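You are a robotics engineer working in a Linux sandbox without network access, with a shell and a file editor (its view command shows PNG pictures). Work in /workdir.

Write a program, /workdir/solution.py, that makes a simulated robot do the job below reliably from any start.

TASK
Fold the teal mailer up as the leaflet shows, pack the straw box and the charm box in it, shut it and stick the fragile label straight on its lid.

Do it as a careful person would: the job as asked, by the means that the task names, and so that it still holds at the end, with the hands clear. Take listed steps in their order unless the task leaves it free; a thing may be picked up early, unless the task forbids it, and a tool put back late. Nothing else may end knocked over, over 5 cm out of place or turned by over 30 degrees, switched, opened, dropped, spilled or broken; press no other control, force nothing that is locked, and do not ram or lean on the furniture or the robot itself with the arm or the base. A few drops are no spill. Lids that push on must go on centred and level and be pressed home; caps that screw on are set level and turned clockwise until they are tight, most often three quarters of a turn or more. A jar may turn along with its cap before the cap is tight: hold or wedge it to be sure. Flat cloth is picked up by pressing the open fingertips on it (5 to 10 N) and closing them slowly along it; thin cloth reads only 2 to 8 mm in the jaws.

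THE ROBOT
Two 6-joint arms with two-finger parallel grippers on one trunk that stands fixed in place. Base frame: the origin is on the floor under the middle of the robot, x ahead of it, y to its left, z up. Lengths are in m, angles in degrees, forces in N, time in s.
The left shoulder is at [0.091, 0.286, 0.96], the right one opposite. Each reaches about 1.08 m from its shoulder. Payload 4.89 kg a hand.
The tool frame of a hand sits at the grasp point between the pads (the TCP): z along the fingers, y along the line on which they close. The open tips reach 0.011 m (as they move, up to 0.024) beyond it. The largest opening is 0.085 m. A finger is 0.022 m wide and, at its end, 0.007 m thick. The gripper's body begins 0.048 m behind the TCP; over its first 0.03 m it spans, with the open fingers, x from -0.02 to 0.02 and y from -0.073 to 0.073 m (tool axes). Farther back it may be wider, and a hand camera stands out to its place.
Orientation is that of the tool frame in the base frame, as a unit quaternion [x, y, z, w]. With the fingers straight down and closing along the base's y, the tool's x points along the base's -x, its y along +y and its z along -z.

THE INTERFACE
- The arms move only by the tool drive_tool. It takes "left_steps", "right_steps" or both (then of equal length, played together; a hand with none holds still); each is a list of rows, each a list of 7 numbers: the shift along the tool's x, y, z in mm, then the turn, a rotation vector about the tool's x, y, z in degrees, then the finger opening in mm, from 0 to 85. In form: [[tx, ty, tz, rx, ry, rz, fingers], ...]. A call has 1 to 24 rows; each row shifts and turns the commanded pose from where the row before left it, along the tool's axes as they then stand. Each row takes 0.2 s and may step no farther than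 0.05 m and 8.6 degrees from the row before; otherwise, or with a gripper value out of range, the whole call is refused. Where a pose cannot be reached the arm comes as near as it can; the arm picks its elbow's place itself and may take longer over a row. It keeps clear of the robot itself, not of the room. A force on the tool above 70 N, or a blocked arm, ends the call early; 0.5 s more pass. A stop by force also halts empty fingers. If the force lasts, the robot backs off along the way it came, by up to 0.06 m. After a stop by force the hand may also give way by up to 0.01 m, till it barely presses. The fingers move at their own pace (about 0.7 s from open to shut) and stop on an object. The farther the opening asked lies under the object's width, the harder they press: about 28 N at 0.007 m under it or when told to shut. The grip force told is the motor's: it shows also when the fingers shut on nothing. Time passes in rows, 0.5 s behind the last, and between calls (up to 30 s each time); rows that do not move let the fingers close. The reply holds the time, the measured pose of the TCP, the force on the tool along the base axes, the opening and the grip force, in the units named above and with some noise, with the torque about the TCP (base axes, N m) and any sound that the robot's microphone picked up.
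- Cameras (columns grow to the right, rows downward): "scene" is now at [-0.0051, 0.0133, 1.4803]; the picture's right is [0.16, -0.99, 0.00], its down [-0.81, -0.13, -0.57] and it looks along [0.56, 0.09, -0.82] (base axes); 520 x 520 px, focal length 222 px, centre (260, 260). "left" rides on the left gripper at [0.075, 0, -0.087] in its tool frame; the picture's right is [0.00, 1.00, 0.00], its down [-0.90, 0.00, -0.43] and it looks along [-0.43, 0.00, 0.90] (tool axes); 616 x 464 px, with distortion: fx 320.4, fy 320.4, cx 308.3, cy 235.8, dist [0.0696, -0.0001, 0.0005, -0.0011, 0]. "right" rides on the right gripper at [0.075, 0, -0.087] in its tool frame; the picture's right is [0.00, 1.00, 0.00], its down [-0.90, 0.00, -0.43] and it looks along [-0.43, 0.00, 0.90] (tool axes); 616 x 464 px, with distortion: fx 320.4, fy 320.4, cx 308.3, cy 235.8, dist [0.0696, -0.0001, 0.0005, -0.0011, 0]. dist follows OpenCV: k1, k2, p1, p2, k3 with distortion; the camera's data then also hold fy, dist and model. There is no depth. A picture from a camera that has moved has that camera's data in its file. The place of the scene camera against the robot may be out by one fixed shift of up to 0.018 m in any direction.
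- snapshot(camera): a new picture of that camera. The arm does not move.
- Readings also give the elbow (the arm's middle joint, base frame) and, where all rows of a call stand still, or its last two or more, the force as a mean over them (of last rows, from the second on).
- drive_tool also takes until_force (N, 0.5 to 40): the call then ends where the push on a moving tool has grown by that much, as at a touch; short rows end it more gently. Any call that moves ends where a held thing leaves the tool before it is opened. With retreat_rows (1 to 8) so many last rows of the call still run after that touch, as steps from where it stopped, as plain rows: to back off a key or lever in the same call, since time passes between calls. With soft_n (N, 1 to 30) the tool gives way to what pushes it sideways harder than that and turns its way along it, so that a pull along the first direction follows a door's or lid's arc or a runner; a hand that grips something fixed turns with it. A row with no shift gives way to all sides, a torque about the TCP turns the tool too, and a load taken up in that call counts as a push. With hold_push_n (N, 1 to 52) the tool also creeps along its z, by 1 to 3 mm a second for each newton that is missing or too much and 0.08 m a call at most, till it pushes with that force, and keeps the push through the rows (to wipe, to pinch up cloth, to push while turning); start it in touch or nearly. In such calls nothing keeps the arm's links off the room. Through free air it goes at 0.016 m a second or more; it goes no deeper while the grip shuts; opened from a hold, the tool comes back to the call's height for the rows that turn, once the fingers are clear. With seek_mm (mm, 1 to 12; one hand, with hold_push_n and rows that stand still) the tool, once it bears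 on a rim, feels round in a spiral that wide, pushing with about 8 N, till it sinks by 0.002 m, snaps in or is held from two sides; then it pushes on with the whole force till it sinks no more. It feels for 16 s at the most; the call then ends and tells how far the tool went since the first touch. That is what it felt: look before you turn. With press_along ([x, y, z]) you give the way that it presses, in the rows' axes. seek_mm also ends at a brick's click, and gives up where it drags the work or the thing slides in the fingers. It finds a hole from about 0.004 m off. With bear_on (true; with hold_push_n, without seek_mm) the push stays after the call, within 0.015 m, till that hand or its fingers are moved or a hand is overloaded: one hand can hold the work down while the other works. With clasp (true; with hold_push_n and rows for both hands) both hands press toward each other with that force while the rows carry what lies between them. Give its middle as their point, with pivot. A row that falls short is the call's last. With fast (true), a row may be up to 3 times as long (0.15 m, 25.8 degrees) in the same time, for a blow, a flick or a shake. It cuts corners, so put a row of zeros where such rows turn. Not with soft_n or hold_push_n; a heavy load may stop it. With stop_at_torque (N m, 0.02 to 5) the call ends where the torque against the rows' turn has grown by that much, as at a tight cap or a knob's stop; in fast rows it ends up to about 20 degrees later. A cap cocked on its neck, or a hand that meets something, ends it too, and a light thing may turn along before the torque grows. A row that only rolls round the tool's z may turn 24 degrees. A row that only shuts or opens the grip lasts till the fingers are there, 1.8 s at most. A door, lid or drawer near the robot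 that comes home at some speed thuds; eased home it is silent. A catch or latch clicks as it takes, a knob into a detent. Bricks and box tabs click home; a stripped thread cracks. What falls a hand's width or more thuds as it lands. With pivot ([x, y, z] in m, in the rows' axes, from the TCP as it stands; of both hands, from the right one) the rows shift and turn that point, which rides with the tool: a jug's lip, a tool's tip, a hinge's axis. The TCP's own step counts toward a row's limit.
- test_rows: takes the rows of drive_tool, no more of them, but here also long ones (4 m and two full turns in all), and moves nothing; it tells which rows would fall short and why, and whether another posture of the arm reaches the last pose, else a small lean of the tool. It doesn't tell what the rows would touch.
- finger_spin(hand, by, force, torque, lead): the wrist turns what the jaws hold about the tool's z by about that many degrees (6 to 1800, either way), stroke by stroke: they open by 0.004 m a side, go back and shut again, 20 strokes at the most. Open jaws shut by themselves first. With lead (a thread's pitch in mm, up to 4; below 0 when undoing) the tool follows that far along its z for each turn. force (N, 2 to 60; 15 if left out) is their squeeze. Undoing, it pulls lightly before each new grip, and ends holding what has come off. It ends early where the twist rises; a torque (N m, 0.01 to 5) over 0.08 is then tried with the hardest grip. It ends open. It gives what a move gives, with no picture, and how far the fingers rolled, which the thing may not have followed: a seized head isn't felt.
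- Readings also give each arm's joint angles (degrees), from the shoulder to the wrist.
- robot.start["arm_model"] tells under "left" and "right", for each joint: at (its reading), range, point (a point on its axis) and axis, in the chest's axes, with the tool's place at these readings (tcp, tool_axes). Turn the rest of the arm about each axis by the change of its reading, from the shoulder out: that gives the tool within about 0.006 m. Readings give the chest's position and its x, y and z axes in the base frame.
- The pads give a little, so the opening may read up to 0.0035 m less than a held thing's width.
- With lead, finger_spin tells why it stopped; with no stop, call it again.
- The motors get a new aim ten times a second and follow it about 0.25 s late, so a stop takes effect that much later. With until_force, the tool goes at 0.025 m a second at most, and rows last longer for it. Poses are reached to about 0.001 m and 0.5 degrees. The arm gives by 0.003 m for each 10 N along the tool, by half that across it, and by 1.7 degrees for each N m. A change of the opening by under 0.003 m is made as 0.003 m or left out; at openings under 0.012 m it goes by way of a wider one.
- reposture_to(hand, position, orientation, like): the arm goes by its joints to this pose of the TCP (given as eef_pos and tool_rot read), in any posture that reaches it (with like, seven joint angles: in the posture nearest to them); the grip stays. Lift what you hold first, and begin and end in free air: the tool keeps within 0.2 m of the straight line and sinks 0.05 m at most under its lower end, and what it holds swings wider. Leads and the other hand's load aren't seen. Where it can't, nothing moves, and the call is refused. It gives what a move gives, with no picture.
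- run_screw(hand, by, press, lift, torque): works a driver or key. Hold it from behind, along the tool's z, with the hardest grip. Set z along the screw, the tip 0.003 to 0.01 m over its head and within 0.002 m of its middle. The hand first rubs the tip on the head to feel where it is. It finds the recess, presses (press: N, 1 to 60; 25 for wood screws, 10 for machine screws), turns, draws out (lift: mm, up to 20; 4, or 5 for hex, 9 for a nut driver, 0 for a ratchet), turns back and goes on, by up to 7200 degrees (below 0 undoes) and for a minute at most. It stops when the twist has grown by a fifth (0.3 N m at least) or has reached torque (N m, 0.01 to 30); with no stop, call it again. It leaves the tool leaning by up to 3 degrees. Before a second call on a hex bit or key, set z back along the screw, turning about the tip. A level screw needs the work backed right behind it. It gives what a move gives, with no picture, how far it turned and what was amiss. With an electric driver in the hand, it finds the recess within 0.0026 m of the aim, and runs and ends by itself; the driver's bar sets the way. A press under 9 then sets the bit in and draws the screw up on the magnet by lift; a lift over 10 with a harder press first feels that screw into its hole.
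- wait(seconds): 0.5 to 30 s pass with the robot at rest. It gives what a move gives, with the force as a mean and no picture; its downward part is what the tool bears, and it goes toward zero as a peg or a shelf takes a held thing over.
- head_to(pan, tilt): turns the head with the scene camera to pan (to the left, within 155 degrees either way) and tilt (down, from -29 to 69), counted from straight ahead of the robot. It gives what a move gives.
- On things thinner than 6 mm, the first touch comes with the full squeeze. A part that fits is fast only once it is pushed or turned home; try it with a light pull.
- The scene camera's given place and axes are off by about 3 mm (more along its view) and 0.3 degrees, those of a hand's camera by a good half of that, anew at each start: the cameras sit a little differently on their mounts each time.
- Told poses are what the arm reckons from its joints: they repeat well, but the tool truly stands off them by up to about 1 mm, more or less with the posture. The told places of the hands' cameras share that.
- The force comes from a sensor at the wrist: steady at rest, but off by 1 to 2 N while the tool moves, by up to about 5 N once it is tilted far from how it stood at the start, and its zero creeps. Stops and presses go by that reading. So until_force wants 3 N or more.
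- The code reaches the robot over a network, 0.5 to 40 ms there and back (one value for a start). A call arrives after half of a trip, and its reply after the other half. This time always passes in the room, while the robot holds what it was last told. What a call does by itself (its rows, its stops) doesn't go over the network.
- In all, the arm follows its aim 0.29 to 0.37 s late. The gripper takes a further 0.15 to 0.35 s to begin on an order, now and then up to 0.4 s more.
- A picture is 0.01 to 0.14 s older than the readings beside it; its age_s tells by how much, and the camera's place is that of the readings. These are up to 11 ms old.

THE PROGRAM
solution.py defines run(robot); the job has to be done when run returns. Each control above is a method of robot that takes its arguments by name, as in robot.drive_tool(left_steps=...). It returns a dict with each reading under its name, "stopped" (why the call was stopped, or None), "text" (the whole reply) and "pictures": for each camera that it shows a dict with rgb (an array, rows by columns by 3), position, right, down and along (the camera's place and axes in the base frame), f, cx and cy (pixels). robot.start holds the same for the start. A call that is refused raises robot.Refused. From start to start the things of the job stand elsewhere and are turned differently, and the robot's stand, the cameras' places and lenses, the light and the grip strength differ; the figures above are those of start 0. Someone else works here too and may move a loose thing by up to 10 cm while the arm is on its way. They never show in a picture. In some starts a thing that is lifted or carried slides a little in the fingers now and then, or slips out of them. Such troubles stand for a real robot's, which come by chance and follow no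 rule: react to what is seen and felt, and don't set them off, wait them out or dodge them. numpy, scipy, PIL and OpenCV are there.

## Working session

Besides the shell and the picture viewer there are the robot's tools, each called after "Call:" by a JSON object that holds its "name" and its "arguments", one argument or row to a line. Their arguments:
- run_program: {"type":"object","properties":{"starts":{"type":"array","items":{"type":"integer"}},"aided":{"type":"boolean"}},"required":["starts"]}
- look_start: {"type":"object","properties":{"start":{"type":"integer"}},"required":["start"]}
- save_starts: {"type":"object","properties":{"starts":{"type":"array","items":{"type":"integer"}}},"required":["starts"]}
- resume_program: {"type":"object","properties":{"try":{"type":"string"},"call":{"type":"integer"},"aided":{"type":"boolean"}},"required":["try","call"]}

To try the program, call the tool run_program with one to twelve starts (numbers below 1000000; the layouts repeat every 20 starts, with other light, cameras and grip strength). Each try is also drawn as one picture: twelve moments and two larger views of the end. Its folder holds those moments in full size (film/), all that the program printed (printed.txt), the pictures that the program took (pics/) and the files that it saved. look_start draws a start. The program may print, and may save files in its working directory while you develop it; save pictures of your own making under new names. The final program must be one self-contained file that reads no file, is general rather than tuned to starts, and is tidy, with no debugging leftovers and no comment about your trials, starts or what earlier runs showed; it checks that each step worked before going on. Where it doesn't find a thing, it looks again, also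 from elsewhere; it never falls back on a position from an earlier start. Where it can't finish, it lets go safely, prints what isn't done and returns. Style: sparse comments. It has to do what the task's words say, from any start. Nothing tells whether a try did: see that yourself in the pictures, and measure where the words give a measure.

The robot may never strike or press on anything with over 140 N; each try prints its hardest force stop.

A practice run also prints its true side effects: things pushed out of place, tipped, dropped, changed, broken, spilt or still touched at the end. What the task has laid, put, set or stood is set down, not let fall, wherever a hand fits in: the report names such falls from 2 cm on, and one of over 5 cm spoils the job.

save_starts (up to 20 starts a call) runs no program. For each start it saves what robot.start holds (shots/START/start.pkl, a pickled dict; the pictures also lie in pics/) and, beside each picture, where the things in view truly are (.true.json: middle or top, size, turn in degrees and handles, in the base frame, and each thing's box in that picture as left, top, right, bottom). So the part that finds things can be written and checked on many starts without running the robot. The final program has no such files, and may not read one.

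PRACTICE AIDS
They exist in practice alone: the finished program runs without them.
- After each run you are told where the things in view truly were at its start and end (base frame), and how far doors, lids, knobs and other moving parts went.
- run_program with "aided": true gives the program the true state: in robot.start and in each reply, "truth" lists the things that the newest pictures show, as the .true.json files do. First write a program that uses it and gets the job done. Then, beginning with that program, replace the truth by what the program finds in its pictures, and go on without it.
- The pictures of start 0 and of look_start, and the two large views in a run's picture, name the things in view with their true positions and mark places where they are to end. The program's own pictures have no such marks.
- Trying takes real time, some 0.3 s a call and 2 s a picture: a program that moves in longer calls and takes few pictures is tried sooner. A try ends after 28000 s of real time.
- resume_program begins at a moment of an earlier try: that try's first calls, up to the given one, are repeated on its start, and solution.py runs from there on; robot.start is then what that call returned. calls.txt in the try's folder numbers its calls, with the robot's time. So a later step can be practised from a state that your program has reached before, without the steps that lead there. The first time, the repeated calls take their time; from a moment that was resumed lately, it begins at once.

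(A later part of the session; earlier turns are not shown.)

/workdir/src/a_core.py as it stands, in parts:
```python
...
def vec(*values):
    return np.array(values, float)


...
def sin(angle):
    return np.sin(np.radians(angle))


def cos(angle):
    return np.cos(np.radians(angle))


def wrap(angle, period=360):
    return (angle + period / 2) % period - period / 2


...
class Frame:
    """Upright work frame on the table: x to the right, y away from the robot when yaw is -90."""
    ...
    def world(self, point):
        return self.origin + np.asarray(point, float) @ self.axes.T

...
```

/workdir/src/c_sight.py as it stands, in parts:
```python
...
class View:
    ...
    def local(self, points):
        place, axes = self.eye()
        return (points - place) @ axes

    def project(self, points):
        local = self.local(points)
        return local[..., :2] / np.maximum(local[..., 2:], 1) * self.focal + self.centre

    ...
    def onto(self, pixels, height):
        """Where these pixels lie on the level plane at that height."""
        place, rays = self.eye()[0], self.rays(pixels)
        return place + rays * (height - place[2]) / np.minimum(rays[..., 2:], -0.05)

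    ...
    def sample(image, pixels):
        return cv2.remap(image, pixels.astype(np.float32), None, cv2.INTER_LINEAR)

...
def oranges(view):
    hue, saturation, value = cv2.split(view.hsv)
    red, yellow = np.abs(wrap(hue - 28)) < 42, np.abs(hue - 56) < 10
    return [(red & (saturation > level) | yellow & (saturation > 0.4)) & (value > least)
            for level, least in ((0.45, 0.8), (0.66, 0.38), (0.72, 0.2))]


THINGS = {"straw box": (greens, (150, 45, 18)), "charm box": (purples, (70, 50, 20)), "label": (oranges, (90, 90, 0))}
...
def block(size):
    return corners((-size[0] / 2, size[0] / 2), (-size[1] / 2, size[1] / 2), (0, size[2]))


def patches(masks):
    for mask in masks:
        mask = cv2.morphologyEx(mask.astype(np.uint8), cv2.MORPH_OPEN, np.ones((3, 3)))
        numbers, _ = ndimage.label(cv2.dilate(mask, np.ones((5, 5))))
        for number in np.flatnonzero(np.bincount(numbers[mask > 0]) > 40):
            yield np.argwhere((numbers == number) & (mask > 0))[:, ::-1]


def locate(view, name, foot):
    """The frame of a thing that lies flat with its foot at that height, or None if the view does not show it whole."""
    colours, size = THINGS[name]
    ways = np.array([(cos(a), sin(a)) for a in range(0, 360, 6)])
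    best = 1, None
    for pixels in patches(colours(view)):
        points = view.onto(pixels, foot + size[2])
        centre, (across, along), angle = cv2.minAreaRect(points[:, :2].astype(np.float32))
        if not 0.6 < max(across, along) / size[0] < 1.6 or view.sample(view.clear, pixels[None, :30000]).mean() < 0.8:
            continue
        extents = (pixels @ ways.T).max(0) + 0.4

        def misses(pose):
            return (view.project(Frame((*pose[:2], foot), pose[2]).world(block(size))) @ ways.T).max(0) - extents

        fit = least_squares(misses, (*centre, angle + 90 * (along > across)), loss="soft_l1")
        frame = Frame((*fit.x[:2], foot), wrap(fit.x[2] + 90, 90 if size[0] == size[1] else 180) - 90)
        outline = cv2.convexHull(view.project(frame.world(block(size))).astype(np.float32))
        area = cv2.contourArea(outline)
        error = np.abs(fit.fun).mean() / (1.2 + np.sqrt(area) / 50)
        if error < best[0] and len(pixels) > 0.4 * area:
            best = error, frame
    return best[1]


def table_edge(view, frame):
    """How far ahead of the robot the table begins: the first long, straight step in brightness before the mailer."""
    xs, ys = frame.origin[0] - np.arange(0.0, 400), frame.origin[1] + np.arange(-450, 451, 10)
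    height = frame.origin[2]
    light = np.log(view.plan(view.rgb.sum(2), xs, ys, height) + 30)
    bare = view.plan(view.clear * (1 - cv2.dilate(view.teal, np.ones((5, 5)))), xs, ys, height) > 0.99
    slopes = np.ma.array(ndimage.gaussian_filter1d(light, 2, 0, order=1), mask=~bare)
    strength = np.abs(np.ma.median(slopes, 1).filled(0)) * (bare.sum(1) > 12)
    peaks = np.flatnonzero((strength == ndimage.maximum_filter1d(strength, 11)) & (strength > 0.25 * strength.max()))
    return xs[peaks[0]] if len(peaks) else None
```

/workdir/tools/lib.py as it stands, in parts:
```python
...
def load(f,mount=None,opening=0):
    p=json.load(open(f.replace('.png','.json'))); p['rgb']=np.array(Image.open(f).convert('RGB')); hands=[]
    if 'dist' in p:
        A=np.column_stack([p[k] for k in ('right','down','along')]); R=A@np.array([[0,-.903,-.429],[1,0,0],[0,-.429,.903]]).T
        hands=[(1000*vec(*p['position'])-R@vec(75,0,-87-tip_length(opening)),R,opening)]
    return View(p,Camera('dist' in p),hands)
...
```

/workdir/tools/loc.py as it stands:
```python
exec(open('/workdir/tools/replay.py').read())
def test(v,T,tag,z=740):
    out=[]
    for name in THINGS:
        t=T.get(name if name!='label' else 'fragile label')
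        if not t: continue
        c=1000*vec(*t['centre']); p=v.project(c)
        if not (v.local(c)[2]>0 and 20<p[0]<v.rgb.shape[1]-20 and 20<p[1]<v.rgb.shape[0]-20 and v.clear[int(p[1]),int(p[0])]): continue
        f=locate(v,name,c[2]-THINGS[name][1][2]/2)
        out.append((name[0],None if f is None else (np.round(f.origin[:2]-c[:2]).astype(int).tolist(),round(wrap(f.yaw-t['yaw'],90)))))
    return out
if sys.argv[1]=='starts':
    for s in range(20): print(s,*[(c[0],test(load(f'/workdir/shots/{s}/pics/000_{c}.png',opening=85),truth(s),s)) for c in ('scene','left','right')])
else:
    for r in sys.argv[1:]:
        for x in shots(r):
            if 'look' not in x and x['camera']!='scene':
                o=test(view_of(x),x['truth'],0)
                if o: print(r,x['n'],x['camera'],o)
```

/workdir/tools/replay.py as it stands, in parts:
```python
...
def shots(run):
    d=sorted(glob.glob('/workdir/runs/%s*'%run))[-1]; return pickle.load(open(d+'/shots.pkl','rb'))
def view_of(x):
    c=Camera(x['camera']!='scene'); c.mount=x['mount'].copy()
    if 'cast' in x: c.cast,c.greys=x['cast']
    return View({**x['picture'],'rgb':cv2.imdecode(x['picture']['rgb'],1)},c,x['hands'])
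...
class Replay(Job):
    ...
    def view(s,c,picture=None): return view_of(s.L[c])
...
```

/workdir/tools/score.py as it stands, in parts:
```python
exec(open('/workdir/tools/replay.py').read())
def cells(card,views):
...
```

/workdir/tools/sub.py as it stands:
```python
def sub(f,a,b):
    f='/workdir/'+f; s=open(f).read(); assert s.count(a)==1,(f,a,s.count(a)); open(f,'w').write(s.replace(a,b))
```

Call:
{"name": "resume_program", "arguments": {
  "try": "078_start59",
  "call": 339,
  "aided": true
}}

```text
start 59: the program ran to its end; ended at 665 s after 14 calls; force stops 0; side effects: order label is still touched; picture: runs/079_start59/film.png
truly, at the start (base frame, m): teal mailer middle [0.719, -0.037, 0.741], turned -127.0 degrees; straw box middle [0.637, 0.347, 0.749], turned -74.0 degrees; teal mailer inside top [0.723, -0.039, 0.743], turned -127.0 degrees; charm box middle [0.744, 0.37, 0.75], turned -95.0 degrees; fragile label middle [0.692, -0.36, 0.815], turned -106.0 degrees; teal mailer right back ear middle [0.715, -0.203, 0.741], turned to 0.0 degrees (shut 90.0, open 0.0); teal mailer right outer wall middle [0.634, -0.149, 0.741], turned to 0.0 degrees (shut 90.0, open 0.0); teal mailer right wall top middle [0.612, -0.177, 0.741], turned to 0.0 degrees (shut 90.0, open 0.0); teal mailer right inner wall middle [0.591, -0.205, 0.741], turned to 0.0 degrees (shut 90.0, open 0.0); label feeder middle [0.728, -0.37, 0.777], turned -106.0 degrees; teal mailer right lid wing middle [0.803, -0.253, 0.741], turned to 0.0 degrees (shut 90.0, open 0.0); teal mailer back wall middle [0.798, -0.097, 0.741], turned to -0.0 degrees (shut 90.0, open 0.0); teal mailer right front ear middle [0.56, -0.085, 0.741], turned to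 -0.0 degrees (shut 90.0, open 0.0); teal mailer lid middle [0.876, -0.156, 0.741], turned to 0.0 degrees (shut 90.0, open 0.0); teal mailer front wall middle [0.641, 0.023, 0.741], turned to 0.0 degrees (shut 90.0, open 0.0); teal mailer tuck flap middle [0.95, -0.213, 0.741], turned to -0.0 degrees (shut 90.0, open 0.0)
truly, at the end (base frame, m): teal mailer middle [0.574, -0.006, 0.741], turned -90.0 degrees; fragile label middle [0.568, -0.02, 0.857], turned -87.0 degrees; teal mailer right wall top middle [0.573, -0.111, 0.806], turned to 93.5 degrees (shut 90.0, open 0.0); teal mailer lid middle [0.574, -0.006, 0.805], turned to 90.8 degrees (shut 90.0, open 0.0); teal mailer right lid wing middle [0.573, -0.099, 0.781], turned to 99.3 degrees (shut 90.0, open 0.0); teal mailer right inner wall middle [0.573, -0.107, 0.774], turned to 85.9 degrees (shut 90.0, open 0.0); teal mailer tuck flap middle [0.51, -0.006, 0.774], turned to 88.8 degrees (shut 90.0, open 0.0); teal mailer front wall middle [0.507, -0.005, 0.774], turned to 89.5 degrees (shut 90.0, open 0.0); teal mailer right outer wall middle [0.573, -0.115, 0.774], turned to 89.6 degrees (shut 90.0, open 0.0); teal mailer back wall middle [0.64, -0.007, 0.774], turned to 90.8 degrees (shut 90.0, open 0.0); teal mailer left wall top middle [0.575, 0.099, 0.806], turned to 92.0 degrees (shut 90.0, open 0.0); teal mailer left inner wall middle [0.575, 0.095, 0.774], turned to 87.3 degrees (shut 90.0, open 0.0); teal mailer left outer wall middle [0.575, 0.102, 0.774], turned to 89.6 degrees (shut 90.0, open 0.0); label feeder middle [0.728, -0.37, 0.777], turned -106.0 degrees
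truly, parts that move: teal mailer right back ear turns from 90 (shut) to 0 (open) degrees: 0 at the start, -57.2 to 167 on the way, 89.6 at the end; teal mailer right outer wall turns from 90 (shut) to 0 (open) degrees: 0 at the start, -0.1 to 90.6 on the way, 89.6 at the end; teal mailer right wall top turns from 90 (shut) to 0 (open) degrees: 0 at the start, -0.3 to 98.2 on the way, 93.5 at the end; teal mailer right inner wall turns from 90 (shut) to 0 (open) degrees: 0 at the start, 0 to 109.5 on the way, 85.9 at the end; teal mailer right lid wing turns from 90 (shut) to 0 (open) degrees: 0 at the start, 0 to 168.9 on the way, 99.3 at the end; teal mailer back wall turns from 90 (shut) to 0 (open) degrees: -0 at the start, -0 to 156 on the way, 90.8 at the end; teal mailer right front ear turns from 90 (shut) to 0 (open) degrees: -0 at the start, -10.7 to 164.1 on the way, 89.6 at the end; teal mailer lid turns from 90 (shut) to 0 (open) degrees: 0 at the start, -1.3 to 90.8 on the way, 90.8 at the end
[{'name': 'fragile label', 'centre': [0.568, -0.02, 0.857], 'size': [0.09, 0.09, 0.0], 'yaw': -87.0, 'tilt': 40, 'foot_top_z': [0.823, 0.891]}, {'name': 'label feeder', 'centre': [0.728, -0.37, 0.777], 'size': [0.12, 0.118, 0.075], 'yaw': -106.0, 'tilt': 0, 'foot_top_z': [0.74, 0.815]}]
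```

```bash
cd /workdir && ls runs/079_start59/pics | tail -12 | grep png; python3 - <<'P'
import cv2,glob,numpy as np
f=sorted(glob.glob('runs/079_start59/pics/*.png'))[-5:]
f=[x for x in f if 'scene' not in x]
ims=[cv2.imread(x) for x in f]
cv2.imwrite('view/a.png',np.vstack([np.hstack(ims[:2]),np.hstack(ims[2:])]))
P
```

```text
387_right.png
394_right.png
396_right.png
397_left.png
398_scene.png
400_left.png
```

View /workdir/view/a.png

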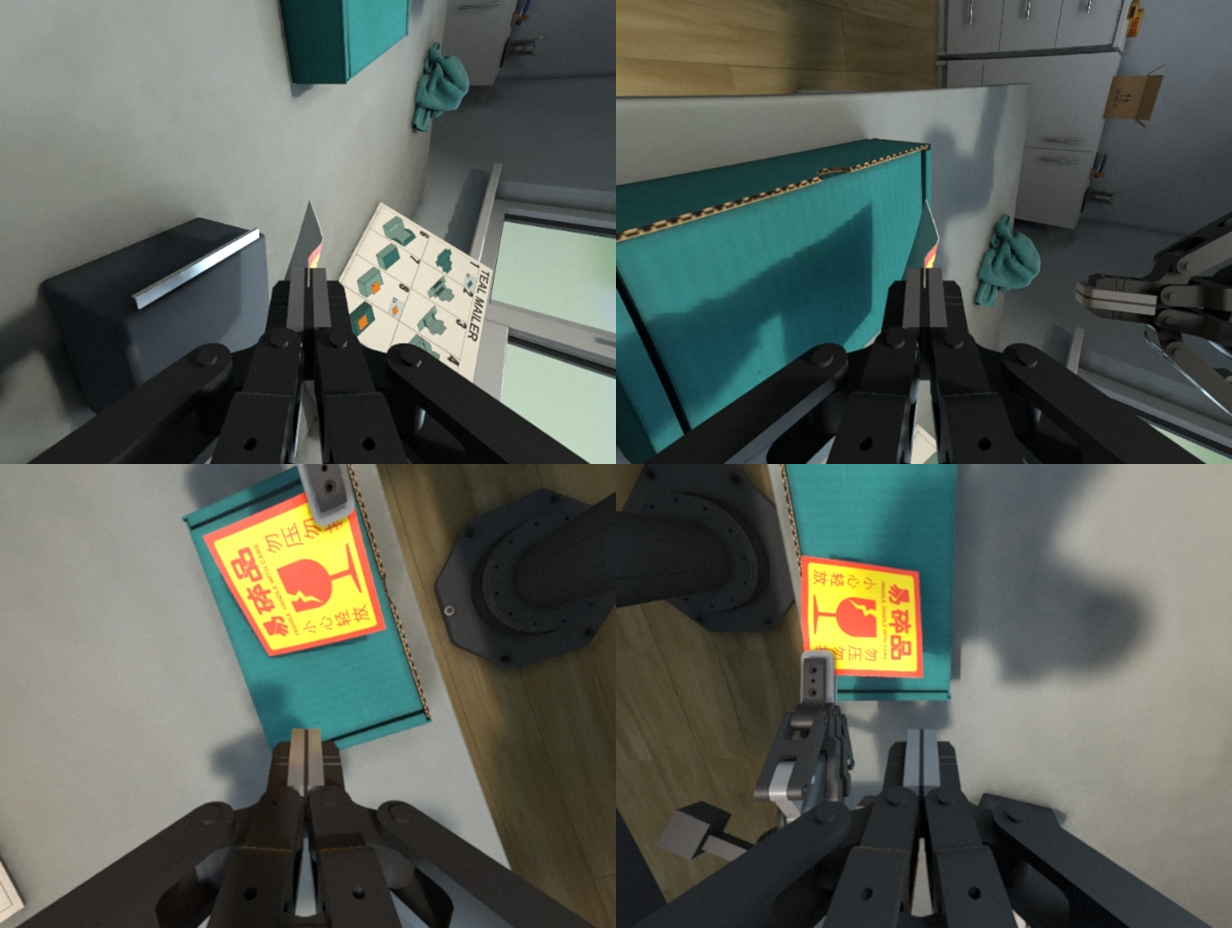

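```bash
cd /workdir && cat > /tmp/t.py <<'P'
exec(open('/workdir/tools/replay.py').read())
import glob
ways = np.array([(cos(a), sin(a)) for a in range(0, 360, 6)])
def shape(a1,a2,b1,b2):
    pts=[(30*cos(30),45,15),(30*cos(30),-22,15),(12,-45,7)]
    for y,(p,q) in ((-45,(a1,a2)),(45,(b1,b2))):
        pts+=[(0,y,0),(-30*cos(p),y,-30*sin(p)),(-30*cos(p)-30*cos(q),y,-30*sin(p)-30*sin(q))]
    return np.array(pts)
for d in sorted(glob.glob('runs/07[1-8]_*')):
    try: S=pickle.load(open(d+'/shots.pkl','rb'))
    except: continue
    L=[x for x in S if 'look' not in x and x['camera']=='left']
    if len(L)<2 or len(S)<60 or '071_start38' in d: continue
    x=L[-2]; v=view_of(x); F=Frame(*x['frame']); H=vec(20-45+60*cos(40),0,67+60*sin(40)+30)
    px=max(patches(oranges(v)[1:2]),key=lambda p:-np.linalg.norm(p.mean(0)-v.project(F.world(H)))+len(p)/100)
    ext=(px@ways.T).max(0)+0.4
    def m(p,a): return (v.project(Frame(F.world(H+(p[0],p[1],0)),F.yaw+p[2]).world(shape(*a)))@ways.T).max(0)-ext
    f=least_squares(lambda p:m(p[:3],p[3:]),(0,0,0,40,55,40,55),loss='soft_l1')
    g=least_squares(lambda p:m(p,(40,50,45,58)),(0,0,0),loss='soft_l1')
    t=x['truth'].get('fragile label'); e=L[-1]['truth']['fragile label']; G=Frame(*L[-1]['frame'])
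    print(d[5:],f.x.round(0),'%.1f'%np.abs(f.fun).mean(),'|',g.x.round(1),'%.1f'%np.abs(g.fun).mean(),'| true yaw',round(wrap(t['yaw']-F.yaw),1),t['tilt'],'end',G.local(1000*vec(*e['centre']))[:2].round(0),round(wrap(e['yaw']-G.yaw),1),'w%.1f'%x['hands'][1][2])
P
python3 /tmp/t.py 2>&1 | sed -E 's/\[ */[/g; s/  */ /g'
```

```text
071_start20 [-9. -9. -8. 55. 55. 56. 56.] 4.2 | [-4.8 -7.1 -4.2] 5.3 | true yaw 2.0 40 end [22. -0.] 1.0 w0.4
071_start31 [-1. -4. 0. 116. 106. 118. 109.] 35.7 | [-0.3 -1.6 1.7] 55.3 | true yaw 3.1 40 end [21. 1.] 2.1 w0.3
074_start23 [-9. -10. -7. 56. 56. 58. 58.] 4.3 | [-3.7 -7.9 -5.7] 5.5 | true yaw 2.6 40 end [20. -1.] 1.6 w0.4
074_start27 [-11. -10. -7. 56. 56. 61. 61.] 4.5 | [-4.5 -8.5 -7.2] 6.2 | true yaw 1.9 40 end [19. 2.] 0.9 w0.3
074_start33 [-11. -9. -7. 54. 54. 57. 57.] 4.2 | [-6.8 -7.5 -5.6] 5.2 | true yaw 2.4 40 end [19. 1.] 0.4 w0.5
074_start38 [-10. -10. -6. 54. 54. 55. 55.] 4.1 | [-5.4 -8.5 -3.4] 4.9 | true yaw 3.2 40 end [20. 0.] 1.2 w0.4
077_start41 [-11. -10. -8. 57. 57. 63. 63.] 5.0 | [-3.4 -8.5 -6.9] 7.0 | true yaw 2.4 40 end [20. 2.] 1.4 w0.4
077_start42 [-6. -9. -5. 47. 47. 54. 54.] 2.9 | [-4.9 -8.7 -4.7] 3.2 | true yaw 2.8 40 end [20. -1.] 1.8 w0.3
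077_start44 [-10. -12. -6. 55. 55. 59. 57.] 4.0 | [-5.4 -10.2 -3.4] 5.5 | true yaw 2.8 40 end [19. -2.] 1.8 w0.4
077_start45 [-10. -10. -7. 56. 56. 56. 56.] 4.2 | [-5.5 -8.5 -4. ] 5.2 | true yaw 2.7 40 end [19. -0.] 0.7 w0.3
077_start48 [-2. -0. 1. 112. 102. 109. 107.] 38.5 | [-2.6 -0.4 1.6] 57.6 | true yaw 2.5 40 end [20. 0.] 1.5 w0.5
077_start49 [-11. -8. -7. 54. 54. 54. 57.] 4.2 | [-6.6 -6.7 -4.1] 5.1 | true yaw 2.0 40 end [19. 2.] 1.0 w0.4
078_start46 [-15. -13. -8. 60. 60. 62. 62.] 6.1 | [-7.3 -9.5 -3.4] 8.5 | true yaw 2.3 40 end [21. -1.] 0.3 w0.3
078_start50 [-11. -10. -7. 54. 54. 57. 57.] 4.2 | [-6.2 -9.1 -5.2] 5.2 | true yaw 3.2 40 end [19. -0.] 1.2 w0.5
078_start52 [-12. -10. -6. 59. 59. 62. 62.] 4.8 | [-5.9 -5.1 -3.3] 7.3 | true yaw 3.2 40 end [17. -1.] 2.2 w0.3
078_start54 [-12. -14. -15. 65. 65. 57. 57.] 9.2 | [-2.6 -7.7 -6.8] 11.6 | true yaw 2.8 40 end [20. -1.] 1.8 w0.4
078_start55 [-10. -10. -7. 54. 55. 56. 56.] 4.0 | [-5.3 -8.6 -4.5] 5.1 | true yaw 1.7 40 end [20. -1.] 0.7 w0.4
078_start56 [-5. -6. -5. 44. 44. 53. 53.] 2.4 | [-4.7 -6.4 -5.8] 2.6 | true yaw 2.7 40 end [20. 0.] 1.7 w0.4
078_start57 [-6. -7. -6. 47. 47. 54. 54.] 3.1 | [-5.1 -6.7 -5. ] 3.3 | true yaw 2.5 40 end [21. 0.] 1.5 w0.3
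078_start59 [-8. -11. -7. 55. 55. 57. 57.] 3.9 | [-3.2 -9.4 -5.2] 5.3 | true yaw 2.7 40 end [25. -3.] 1.7 w0.4
```

```bash
cd /workdir && cat > /tmp/t2.py <<'P'
src=open('/tmp/t.py').read().split('for d in sorted')[0]; exec(src)
ims=[]
for d in ['078_start54','078_start56','078_start46','077_start41','078_start59','077_start48']:
    S=pickle.load(open('runs/'+d+'/shots.pkl','rb'))
    L=[x for x in S if 'look' not in x and x['camera']=='left']
    x=L[-2]; v=view_of(x); F=Frame(*x['frame']); H=vec(20-45+60*cos(40),0,67+60*sin(40)+30)
    im=cv2.resize(np.clip(v.rgb,0,255).astype(np.uint8)[:260,150:460,::-1].copy(),None,fx=1.3,fy=1.3)
    for p in v.project(F.world(H+shape(40,50,45,58))): cv2.circle(im,tuple(((p-(150,0))*1.3).astype(int)),3,(255,0,255),-1)
    ims.append(im)
cv2.imwrite('view/a.png',np.vstack([np.hstack(ims[:3]),np.hstack(ims[3:])]))
P
python3 /tmp/t2.py
```

```text
(no output)
```

View /workdir/view/a.png

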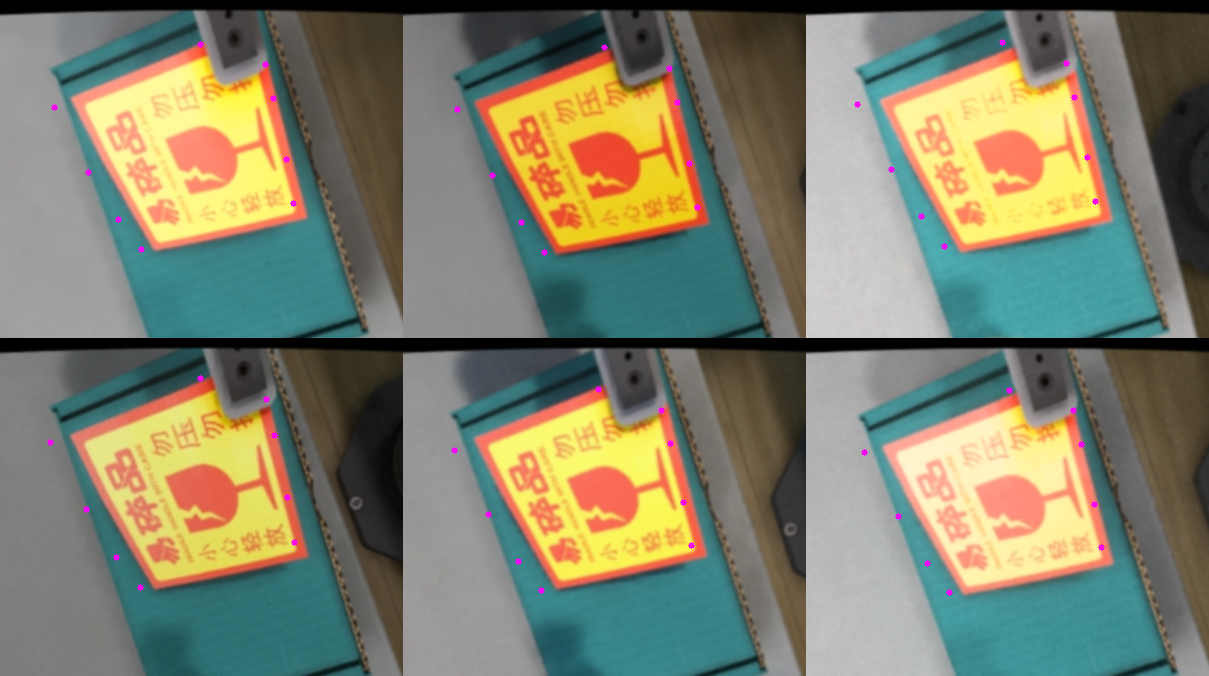

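```bash
cd /workdir && python3 - <<'P'
exec(open('tools/sub.py').read())
sub('src/c_sight.py','((0.45, 0.8), (0.66','((0.3, 0.9), (0.45, 0.8), (0.66')
P
cat > /tmp/t3.py <<'P'
src=open('/tmp/t.py').read().split('for d in sorted')[0]; exec(src)
S=pickle.load(open('runs/079_start59/shots.pkl','rb'))
L=[x for x in S if x['camera']=='left'][-2:]
F=Frame(*L[0]['frame']); H=vec(20-45+60*cos(40),0,67+60*sin(40)+30)
V=[view_of(x) for x in L]
E=[(max(patches(oranges(v)[1:2]),key=len)@ways.T).max(0)+0.4 for v in V]
p0=np.array([(26,45,15),(26,-22,15),(12,-45,7),(-42,-45,-42),(-37,45,-47),(0,45,-8),(-23,-45,-19)],float)
f=least_squares(lambda p:np.r_[np.concatenate([(v.project(F.world(H+p.reshape(-1,3)))@ways.T).max(0)-e for v,e in zip(V,E)]),0.05*(p-p0.ravel())],p0.ravel())
print(f.x.reshape(-1,3).round(0),np.abs(f.fun).mean())
P
python3 /tmp/t3.py; grep -E "LOOK" runs/078_start59/log.txt | tail -11 | cut -c1-40;  grep -E "LOOK" runs/078_start56/log.txt | tail -12 | cut -c1-40
```

```text
[[ 37.  39.  -5.]
 [ 29. -24.  13.]
 [ 15. -49.   1.]
 [-49. -50. -30.]
 [-37.  35. -51.]
 [ -2.  39. -32.]
 [-37. -50. -19.]] 0.25593455020414524
#230 LOOK fold_to:1388 moved [ 0.6 -0.2]
#254 LOOK fold_sides:1441 moved [-0.3 -1
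#267 LOOK peek:1312 moved [-1.2  0.9] 0.
#275 LOOK peek:1312 moved [-0.1  1.1] -0
#289 LOOK peek:1312 moved [ 0.1 -0.2] 0.
#294 LOOK pack_boxes:1449 moved [ 1.1 -0
#306 LOOK fold_to:1388 moved [-0.4 -1.6]
#318 LOOK fold_to:1388 moved [-0.1 -0.9]
#327 LOOK fold_to:1388 moved [0.4 1.1] -
#339 LOOK shut_lid:1463 moved [ 0.6 -1.2
#365 LOOK label_lid:1475 moved [ 5.1 -0.
#189 LOOK fold_to:1388 moved [1.6 0.7] -
#214 LOOK fold_sides:1441 moved [-0.6 -1
#227 LOOK peek:1312 moved [-1.6  0.2] -0
#235 LOOK peek:1312 moved [-0.   0.3] -0
#250 LOOK pack:1322 moved [ 2.  -1.4] 0.
#266 LOOK peek:1312 moved [-1.9  1.5] 0.
#271 LOOK pack_boxes:1449 moved [ 1.7 -1
#284 LOOK fold_to:1388 moved [ 0.1 -0.5]
#296 LOOK fold_to:1388 moved [ 0.2 -1. ]
#306 LOOK fold_to:1388 moved [0.  0.9] 0
#318 LOOK shut_lid:1463 moved [ 0.2 -2.7
#343 LOOK label_lid:1475 moved [0.6 0.9]
```

```bash
cd /workdir && python3 - <<'P'
exec(open('tools/sub.py').read())
s=open('src/c_sight.py').read()
a=s.index('def locate('); b=s.index('def table_edge')
s=s[:a]+'''def matched(view, pixels, shape, start):
    """The shape slid and turned from `start` till its outline fits the patch, and its misfit (under 1 is a match)."""
    ways = np.array([(cos(a), sin(a)) for a in range(0, 360, 6)])
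    extents = (pixels @ ways.T).max(0) + 0.4

    def placed(change):
        return Frame(start.origin + (*change[:2], 0), start.yaw + change[2])

    fit = least_squares(lambda change: (view.project(placed(change).world(shape)) @ ways.T).max(0) - extents, (0, 0, 0), loss="soft_l1")
    area = cv2.contourArea(cv2.convexHull(view.project(placed(fit.x).world(shape)).astype(np.float32)))
    return placed(fit.x), np.abs(fit.fun).mean() / (1.2 + np.sqrt(area) / 50) + (len(pixels) < 0.4 * area)


def best_match(matches):
    frame, misfit = min(matches, key=lambda match: match[1], default=(None, 1))
    return frame if misfit < 1 else None


def locate(view, name, foot):
    """The frame of a thing that lies flat with its foot at that height, or None if the view does not show it whole."""
    colours, size = THINGS[name]
    matches = []
    for pixels in patches(colours(view)):
        centre, (across, along), angle = cv2.minAreaRect(view.onto(pixels, foot + size[2])[:, :2].astype(np.float32))
        if 0.6 < max(across, along) / size[0] < 1.6 and view.sample(view.clear, pixels[None, :30000]).mean() > 0.8:
            matches.append(matched(view, pixels, block(size), Frame((*centre, foot), angle + 90 * (along > across))))
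    frame = best_match(matches)
    return frame and Frame(frame.origin, wrap(frame.yaw + 90, 90 if size[0] == size[1] else 180) - 90)


'''+s[b:]
open('src/c_sight.py','w').write(s)
P
cat > /tmp/t.py <<'P'
exec(open('/workdir/tools/replay.py').read())
import glob
HANGING=np.array([(37,39,-5),(29,-24,13),(15,-49,1),(-49,-50,-30),(-37,35,-51)],float)
for d in sorted(glob.glob('runs/07[1-8]_*')):
    try: S=pickle.load(open(d+'/shots.pkl','rb'))
    except: continue
    L=[x for x in S if 'look' not in x and x['camera']=='left']
    if len(L)<2 or len(S)<60 or '071_start38' in d: continue
    x=L[-2]; v=view_of(x); F=Frame(*x['frame']); H=vec(20-45+60*cos(40),0,67+60*sin(40)+30); G0=Frame(F.world(H),F.yaw)
    t0=time.time(); M=[matched(v,p,HANGING,G0) for p in patches(oranges(v)) if len(p)>3000]; f=best_match(M)
    t=x['truth'].get('fragile label'); e=L[-1]['truth']['fragile label']; G=Frame(*L[-1]['frame']); l=locate(view_of(L[-1]),'label',G.origin[2]+66)
    print(d[5:],f and (G0.local(f.origin)[:2].round(1),round(f.yaw-G0.yaw,1)),np.round([m[1] for m in M],1),'%.1fs'%(time.time()-t0),'| true yaw',round(wrap(t['yaw']-F.yaw),1),'end',G.local(1000*vec(*e['centre']))[:2].round(0),round(wrap(e['yaw']-G.yaw),1),l and round(wrap(l.yaw-G.yaw,90),1))
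P
python3 /tmp/t.py 2>&1 | sed -E 's/array|np.float64//g; s/\[ */[/g; s/  */ /g'; python3 tools/loc.py starts | grep -o None | wc -l
```

```text
071_start20 (([-2.2, 4.7]), -1.4) [0.4 0.2 0.8 1. ] 0.2s | true yaw 2.0 end [22. -0.] 1.0 1.1
071_start31 None [2.4 1.4] 0.2s | true yaw 3.1 end [21. 1.] 2.1 1.4
074_start23 (([-1.1, 4. ]), -1.3) [0.4 0.1 0.8 1.1] 0.2s | true yaw 2.6 end [20. -1.] 1.6 1.2
074_start27 (([-3.6, 3.5]), -0.6) [0.2 0.2 1.1 1.6] 0.2s | true yaw 1.9 end [19. 2.] 0.9 0.7
074_start33 (([-3.9, 4.4]), -1.3) [0.1 0.2 0.8 1.1] 0.2s | true yaw 2.4 end [19. 1.] 0.4 0.6
074_start38 (([-2.5, 3.3]), -0.1) [0.3 0.2 0.7 0.8] 0.2s | true yaw 3.2 end [20. 0.] 1.2 1.5
077_start41 (([-2.3, 3.1]), -0.9) [2. 0.4 1.2 1.4] 0.3s | true yaw 2.4 end [20. 2.] 1.4 1.2
077_start42 (([-2.5, 1.7]), -0.4) [0.2 0.1 0.3 0.9] 0.2s | true yaw 2.8 end [20. -1.] 1.8 1.5
077_start44 (([-2.5, 0.5]), -0.2) [0.4 0.2 0.9 1.3] 0.3s | true yaw 2.8 end [19. -2.] 1.8 1.6
077_start45 (([-2.7, 3.7]), -1.2) [0.2 0.1 0.8 1.1] 0.3s | true yaw 2.7 end [19. -0.] 0.7 1.0
077_start48 (([-2.8, 3.7]), -0.8) [0.4 3.8] 0.3s | true yaw 2.5 end [20. 0.] 1.5 1.7
077_start49 (([-3.9, 6. ]), -1.2) [0.2 0.2 0.8 1. ] 0.3s | true yaw 2.0 end [19. 2.] 1.0 0.7
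078_start46 (([-4.6, 1.6]), -1.1) [0.1 0.1 1.7 2.2] 0.3s | true yaw 2.3 end [21. -1.] 0.3 0.4
078_start50 (([-3.4, 3.3]), -1.0) [0.2 0.2 0.8 1.1] 0.3s | true yaw 3.2 end [19. -0.] 1.2 0.9
078_start52 (([-5.1, 3.3]), 0.6) [0.3 0.3 1.5 1.9] 0.3s | true yaw 3.2 end [17. -1.] 2.2 2.0
078_start54 (([-1.7, 2.7]), -0.9) [0.1 0.1 2.5 2.9] 0.2s | true yaw 2.8 end [20. -1.] 1.8 1.3
078_start55 (([-2.6, 3.1]), -1.3) [0.2 0.2 0.8 1.1] 0.2s | true yaw 1.7 end [20. -1.] 0.7 0.2
078_start56 (([-2.2, 3.3]), -1.0) [0.7 0.2 0.1 0.3] 0.3s | true yaw 2.7 end [20. 0.] 1.7 1.2
078_start57 (([-2.8, 3.5]), -0.7) [0.5 0.3 0.4] 0.1s | true yaw 2.5 end [21. 0.] 1.5 1.2
078_start59 (([-0.8, 1.3]), -0.6) [0.2 0.1 0.9 1.3] 0.2s | true yaw 2.7 end [25. -3.] 1.7 2.3
8
```

```bash
cd /workdir && cat > /tmp/t2.py <<'P'
exec(open('/workdir/tools/replay.py').read())
S=pickle.load(open('runs/071_start31/shots.pkl','rb'))
L=[x for x in S if 'look' not in x and x['camera']=='left']
v=view_of(L[-2]); im=np.clip(v.rgb,0,255).astype(np.uint8)[:260,150:460,::-1]
ms=[np.dstack([m[:260,150:460].astype(np.uint8)*255]*3) for m in oranges(v)[:3]]
cv2.imwrite('view/a.png',np.hstack([im,*ms]))
for p in [(70,60),(72,90),(100,100),(160,110),(120,180),(225,165)]: print(v.hsv[p[1],150+p[0]].round(2),v.rgb[p[1],150+p[0]].round())
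P
python3 /tmp/t2.py
```

```text
[9.4 0.2 0.6] [158. 137. 133.]
[50.4  0.3  0.9] [228. 219. 167.]
[10.5  0.4  0.9] [225. 141. 123.]
[8.3 0.6 0.9] [231. 121. 103.]
[53.1  0.4  0.9] [232. 222. 144.]
[8.8 0.6 0.9] [224. 113.  94.]
```

View /workdir/view/a.png

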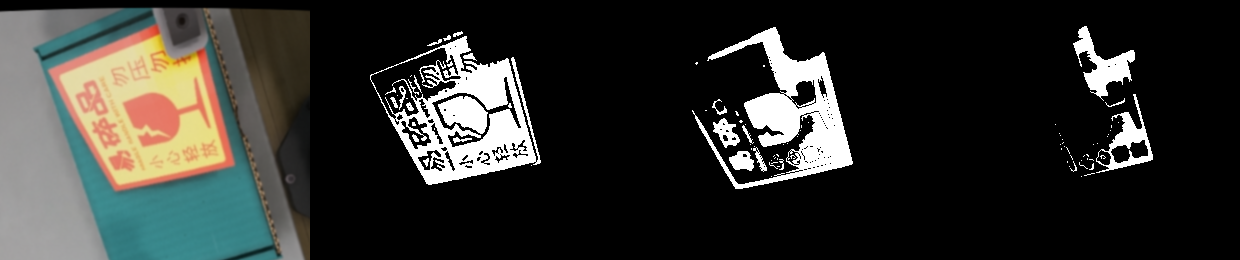

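```bash
cd /workdir && sed -i 's/((0.3, 0.9), (0.45, 0.8), (0.66/((0.27, 0.72), (0.45, 0.6), (0.66/' src/c_sight.py && sed -i 's/^HANGING=.*/HANGING=np.array([(37,39,-5),(29,-24,13),(15,-49,1),(-49,-50,-30),(-37,35,-51)],float)@turn(Z,-2.1).T+(-2.8,3.3,0); print(HANGING.round())/' /tmp/t.py && python3 /tmp/t.py 2>&1 | sed -E 's/array|np.float64//g; s/\[ */[/g; s/  */ /g' | cut -c1-120; python3 tools/loc.py starts | grep -o None | wc -l
```

```text
[[36. 41. -5.]
 [25. -22. 13.]
 [10. -46. 1.]
 [-54. -45. -30.]
 [-38. 40. -51.]]
071_start20 (([0.8, 1.3]), 0.7) [0.1 0.1 0.8 1. ] 0.2s | true yaw 2.0 end [22. -0.] 1.0 1.0
071_start31 (([1.3, 0.5]), 1.6) [0.3 1.4] 0.2s | true yaw 3.1 end [21. 1.] 2.1 1.3
074_start23 (([1.9, 0.5]), 1.0) [0.2 0.2 0.8 1.1] 0.2s | true yaw 2.6 end [20. -1.] 1.6 1.2
074_start27 (([-0.3, -0.4]), 1.6) [0.3 0.2 1.1 1.6] 0.2s | true yaw 1.9 end [19. 2.] 0.9 0.7
074_start33 (([-0.9, 0.3]), 0.9) [0.3 0.3 0.8 1.1] 0.2s | true yaw 2.4 end [19. 1.] 0.4 0.6
074_start38 (([0.5, -0.1]), 2.0) [0.1 0.2 0.7 0.8] 0.2s | true yaw 3.2 end [20. 0.] 1.2 1.5
077_start41 (([0.6, -0.2]), 1.3) [0.2 0.2 1.2 1.4] 0.3s | true yaw 2.4 end [20. 2.] 1.4 1.1
077_start42 (([0.5, -1.7]), 1.8) [0.1 0.1 0.3 0.9] 0.3s | true yaw 2.8 end [20. -1.] 1.8 1.1
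077_start44 (([0.4, -3. ]), 1.8) [0.2 0.2 0.9 1.3] 0.3s | true yaw 2.8 end [19. -2.] 1.8 1.4
077_start45 (([0.2, 0.2]), 1.0) [0.1 0.2 0.8 1.1] 0.2s | true yaw 2.7 end [19. -0.] 0.7 0.9
077_start48 (([0.1, -0.1]), 1.5) [0.1 3.7] 0.2s | true yaw 2.5 end [20. 0.] 1.5 1.8
077_start49 (([-0.6, 2. ]), 1.2) [0.3 0.4 0.8 1. ] 0.2s | true yaw 2.0 end [19. 2.] 1.0 0.7
078_start46 (([-1.9, -2. ]), 1.1) [0.3 0.2 1.7 2.2] 0.2s | true yaw 2.3 end [21. -1.] 0.3 0.4
078_start50 (([-0.4, -0. ]), 1.1) [0.2 0.3 0.8 1.1] 0.2s | true yaw 3.2 end [19. -0.] 1.2 1.1
078_start52 (([-1.6, 0.5]), 2.5) [0.2 0.3 1.5 1.9] 0.2s | true yaw 3.2 end [17. -1.] 2.2 2.0
078_start54 (([1.4, -0.9]), 1.3) [0.3 0.1 2.5 2.9] 0.2s | true yaw 2.8 end [20. -1.] 1.8 1.4
078_start55 (([0.6, -0.7]), 0.9) [0.3 0.3 0.8 1.1] 0.2s | true yaw 1.7 end [20. -1.] 0.7 0.4
078_start56 (([0.7, 0.5]), 0.9) [0.1 0.2 0.1 0.3] 0.2s | true yaw 2.7 end [20. 0.] 1.7 1.2
078_start57 (([0.1, 0.4]), 1.1) [0.3 0.2 0.3 0.4] 0.2s | true yaw 2.5 end [21. 0.] 1.5 1.2
078_start59 (([2.3, -2.3]), 1.6) [0.3 0.2 0.9 1.3] 0.2s | true yaw 2.7 end [25. -3.] 1.7 2.1
6
```

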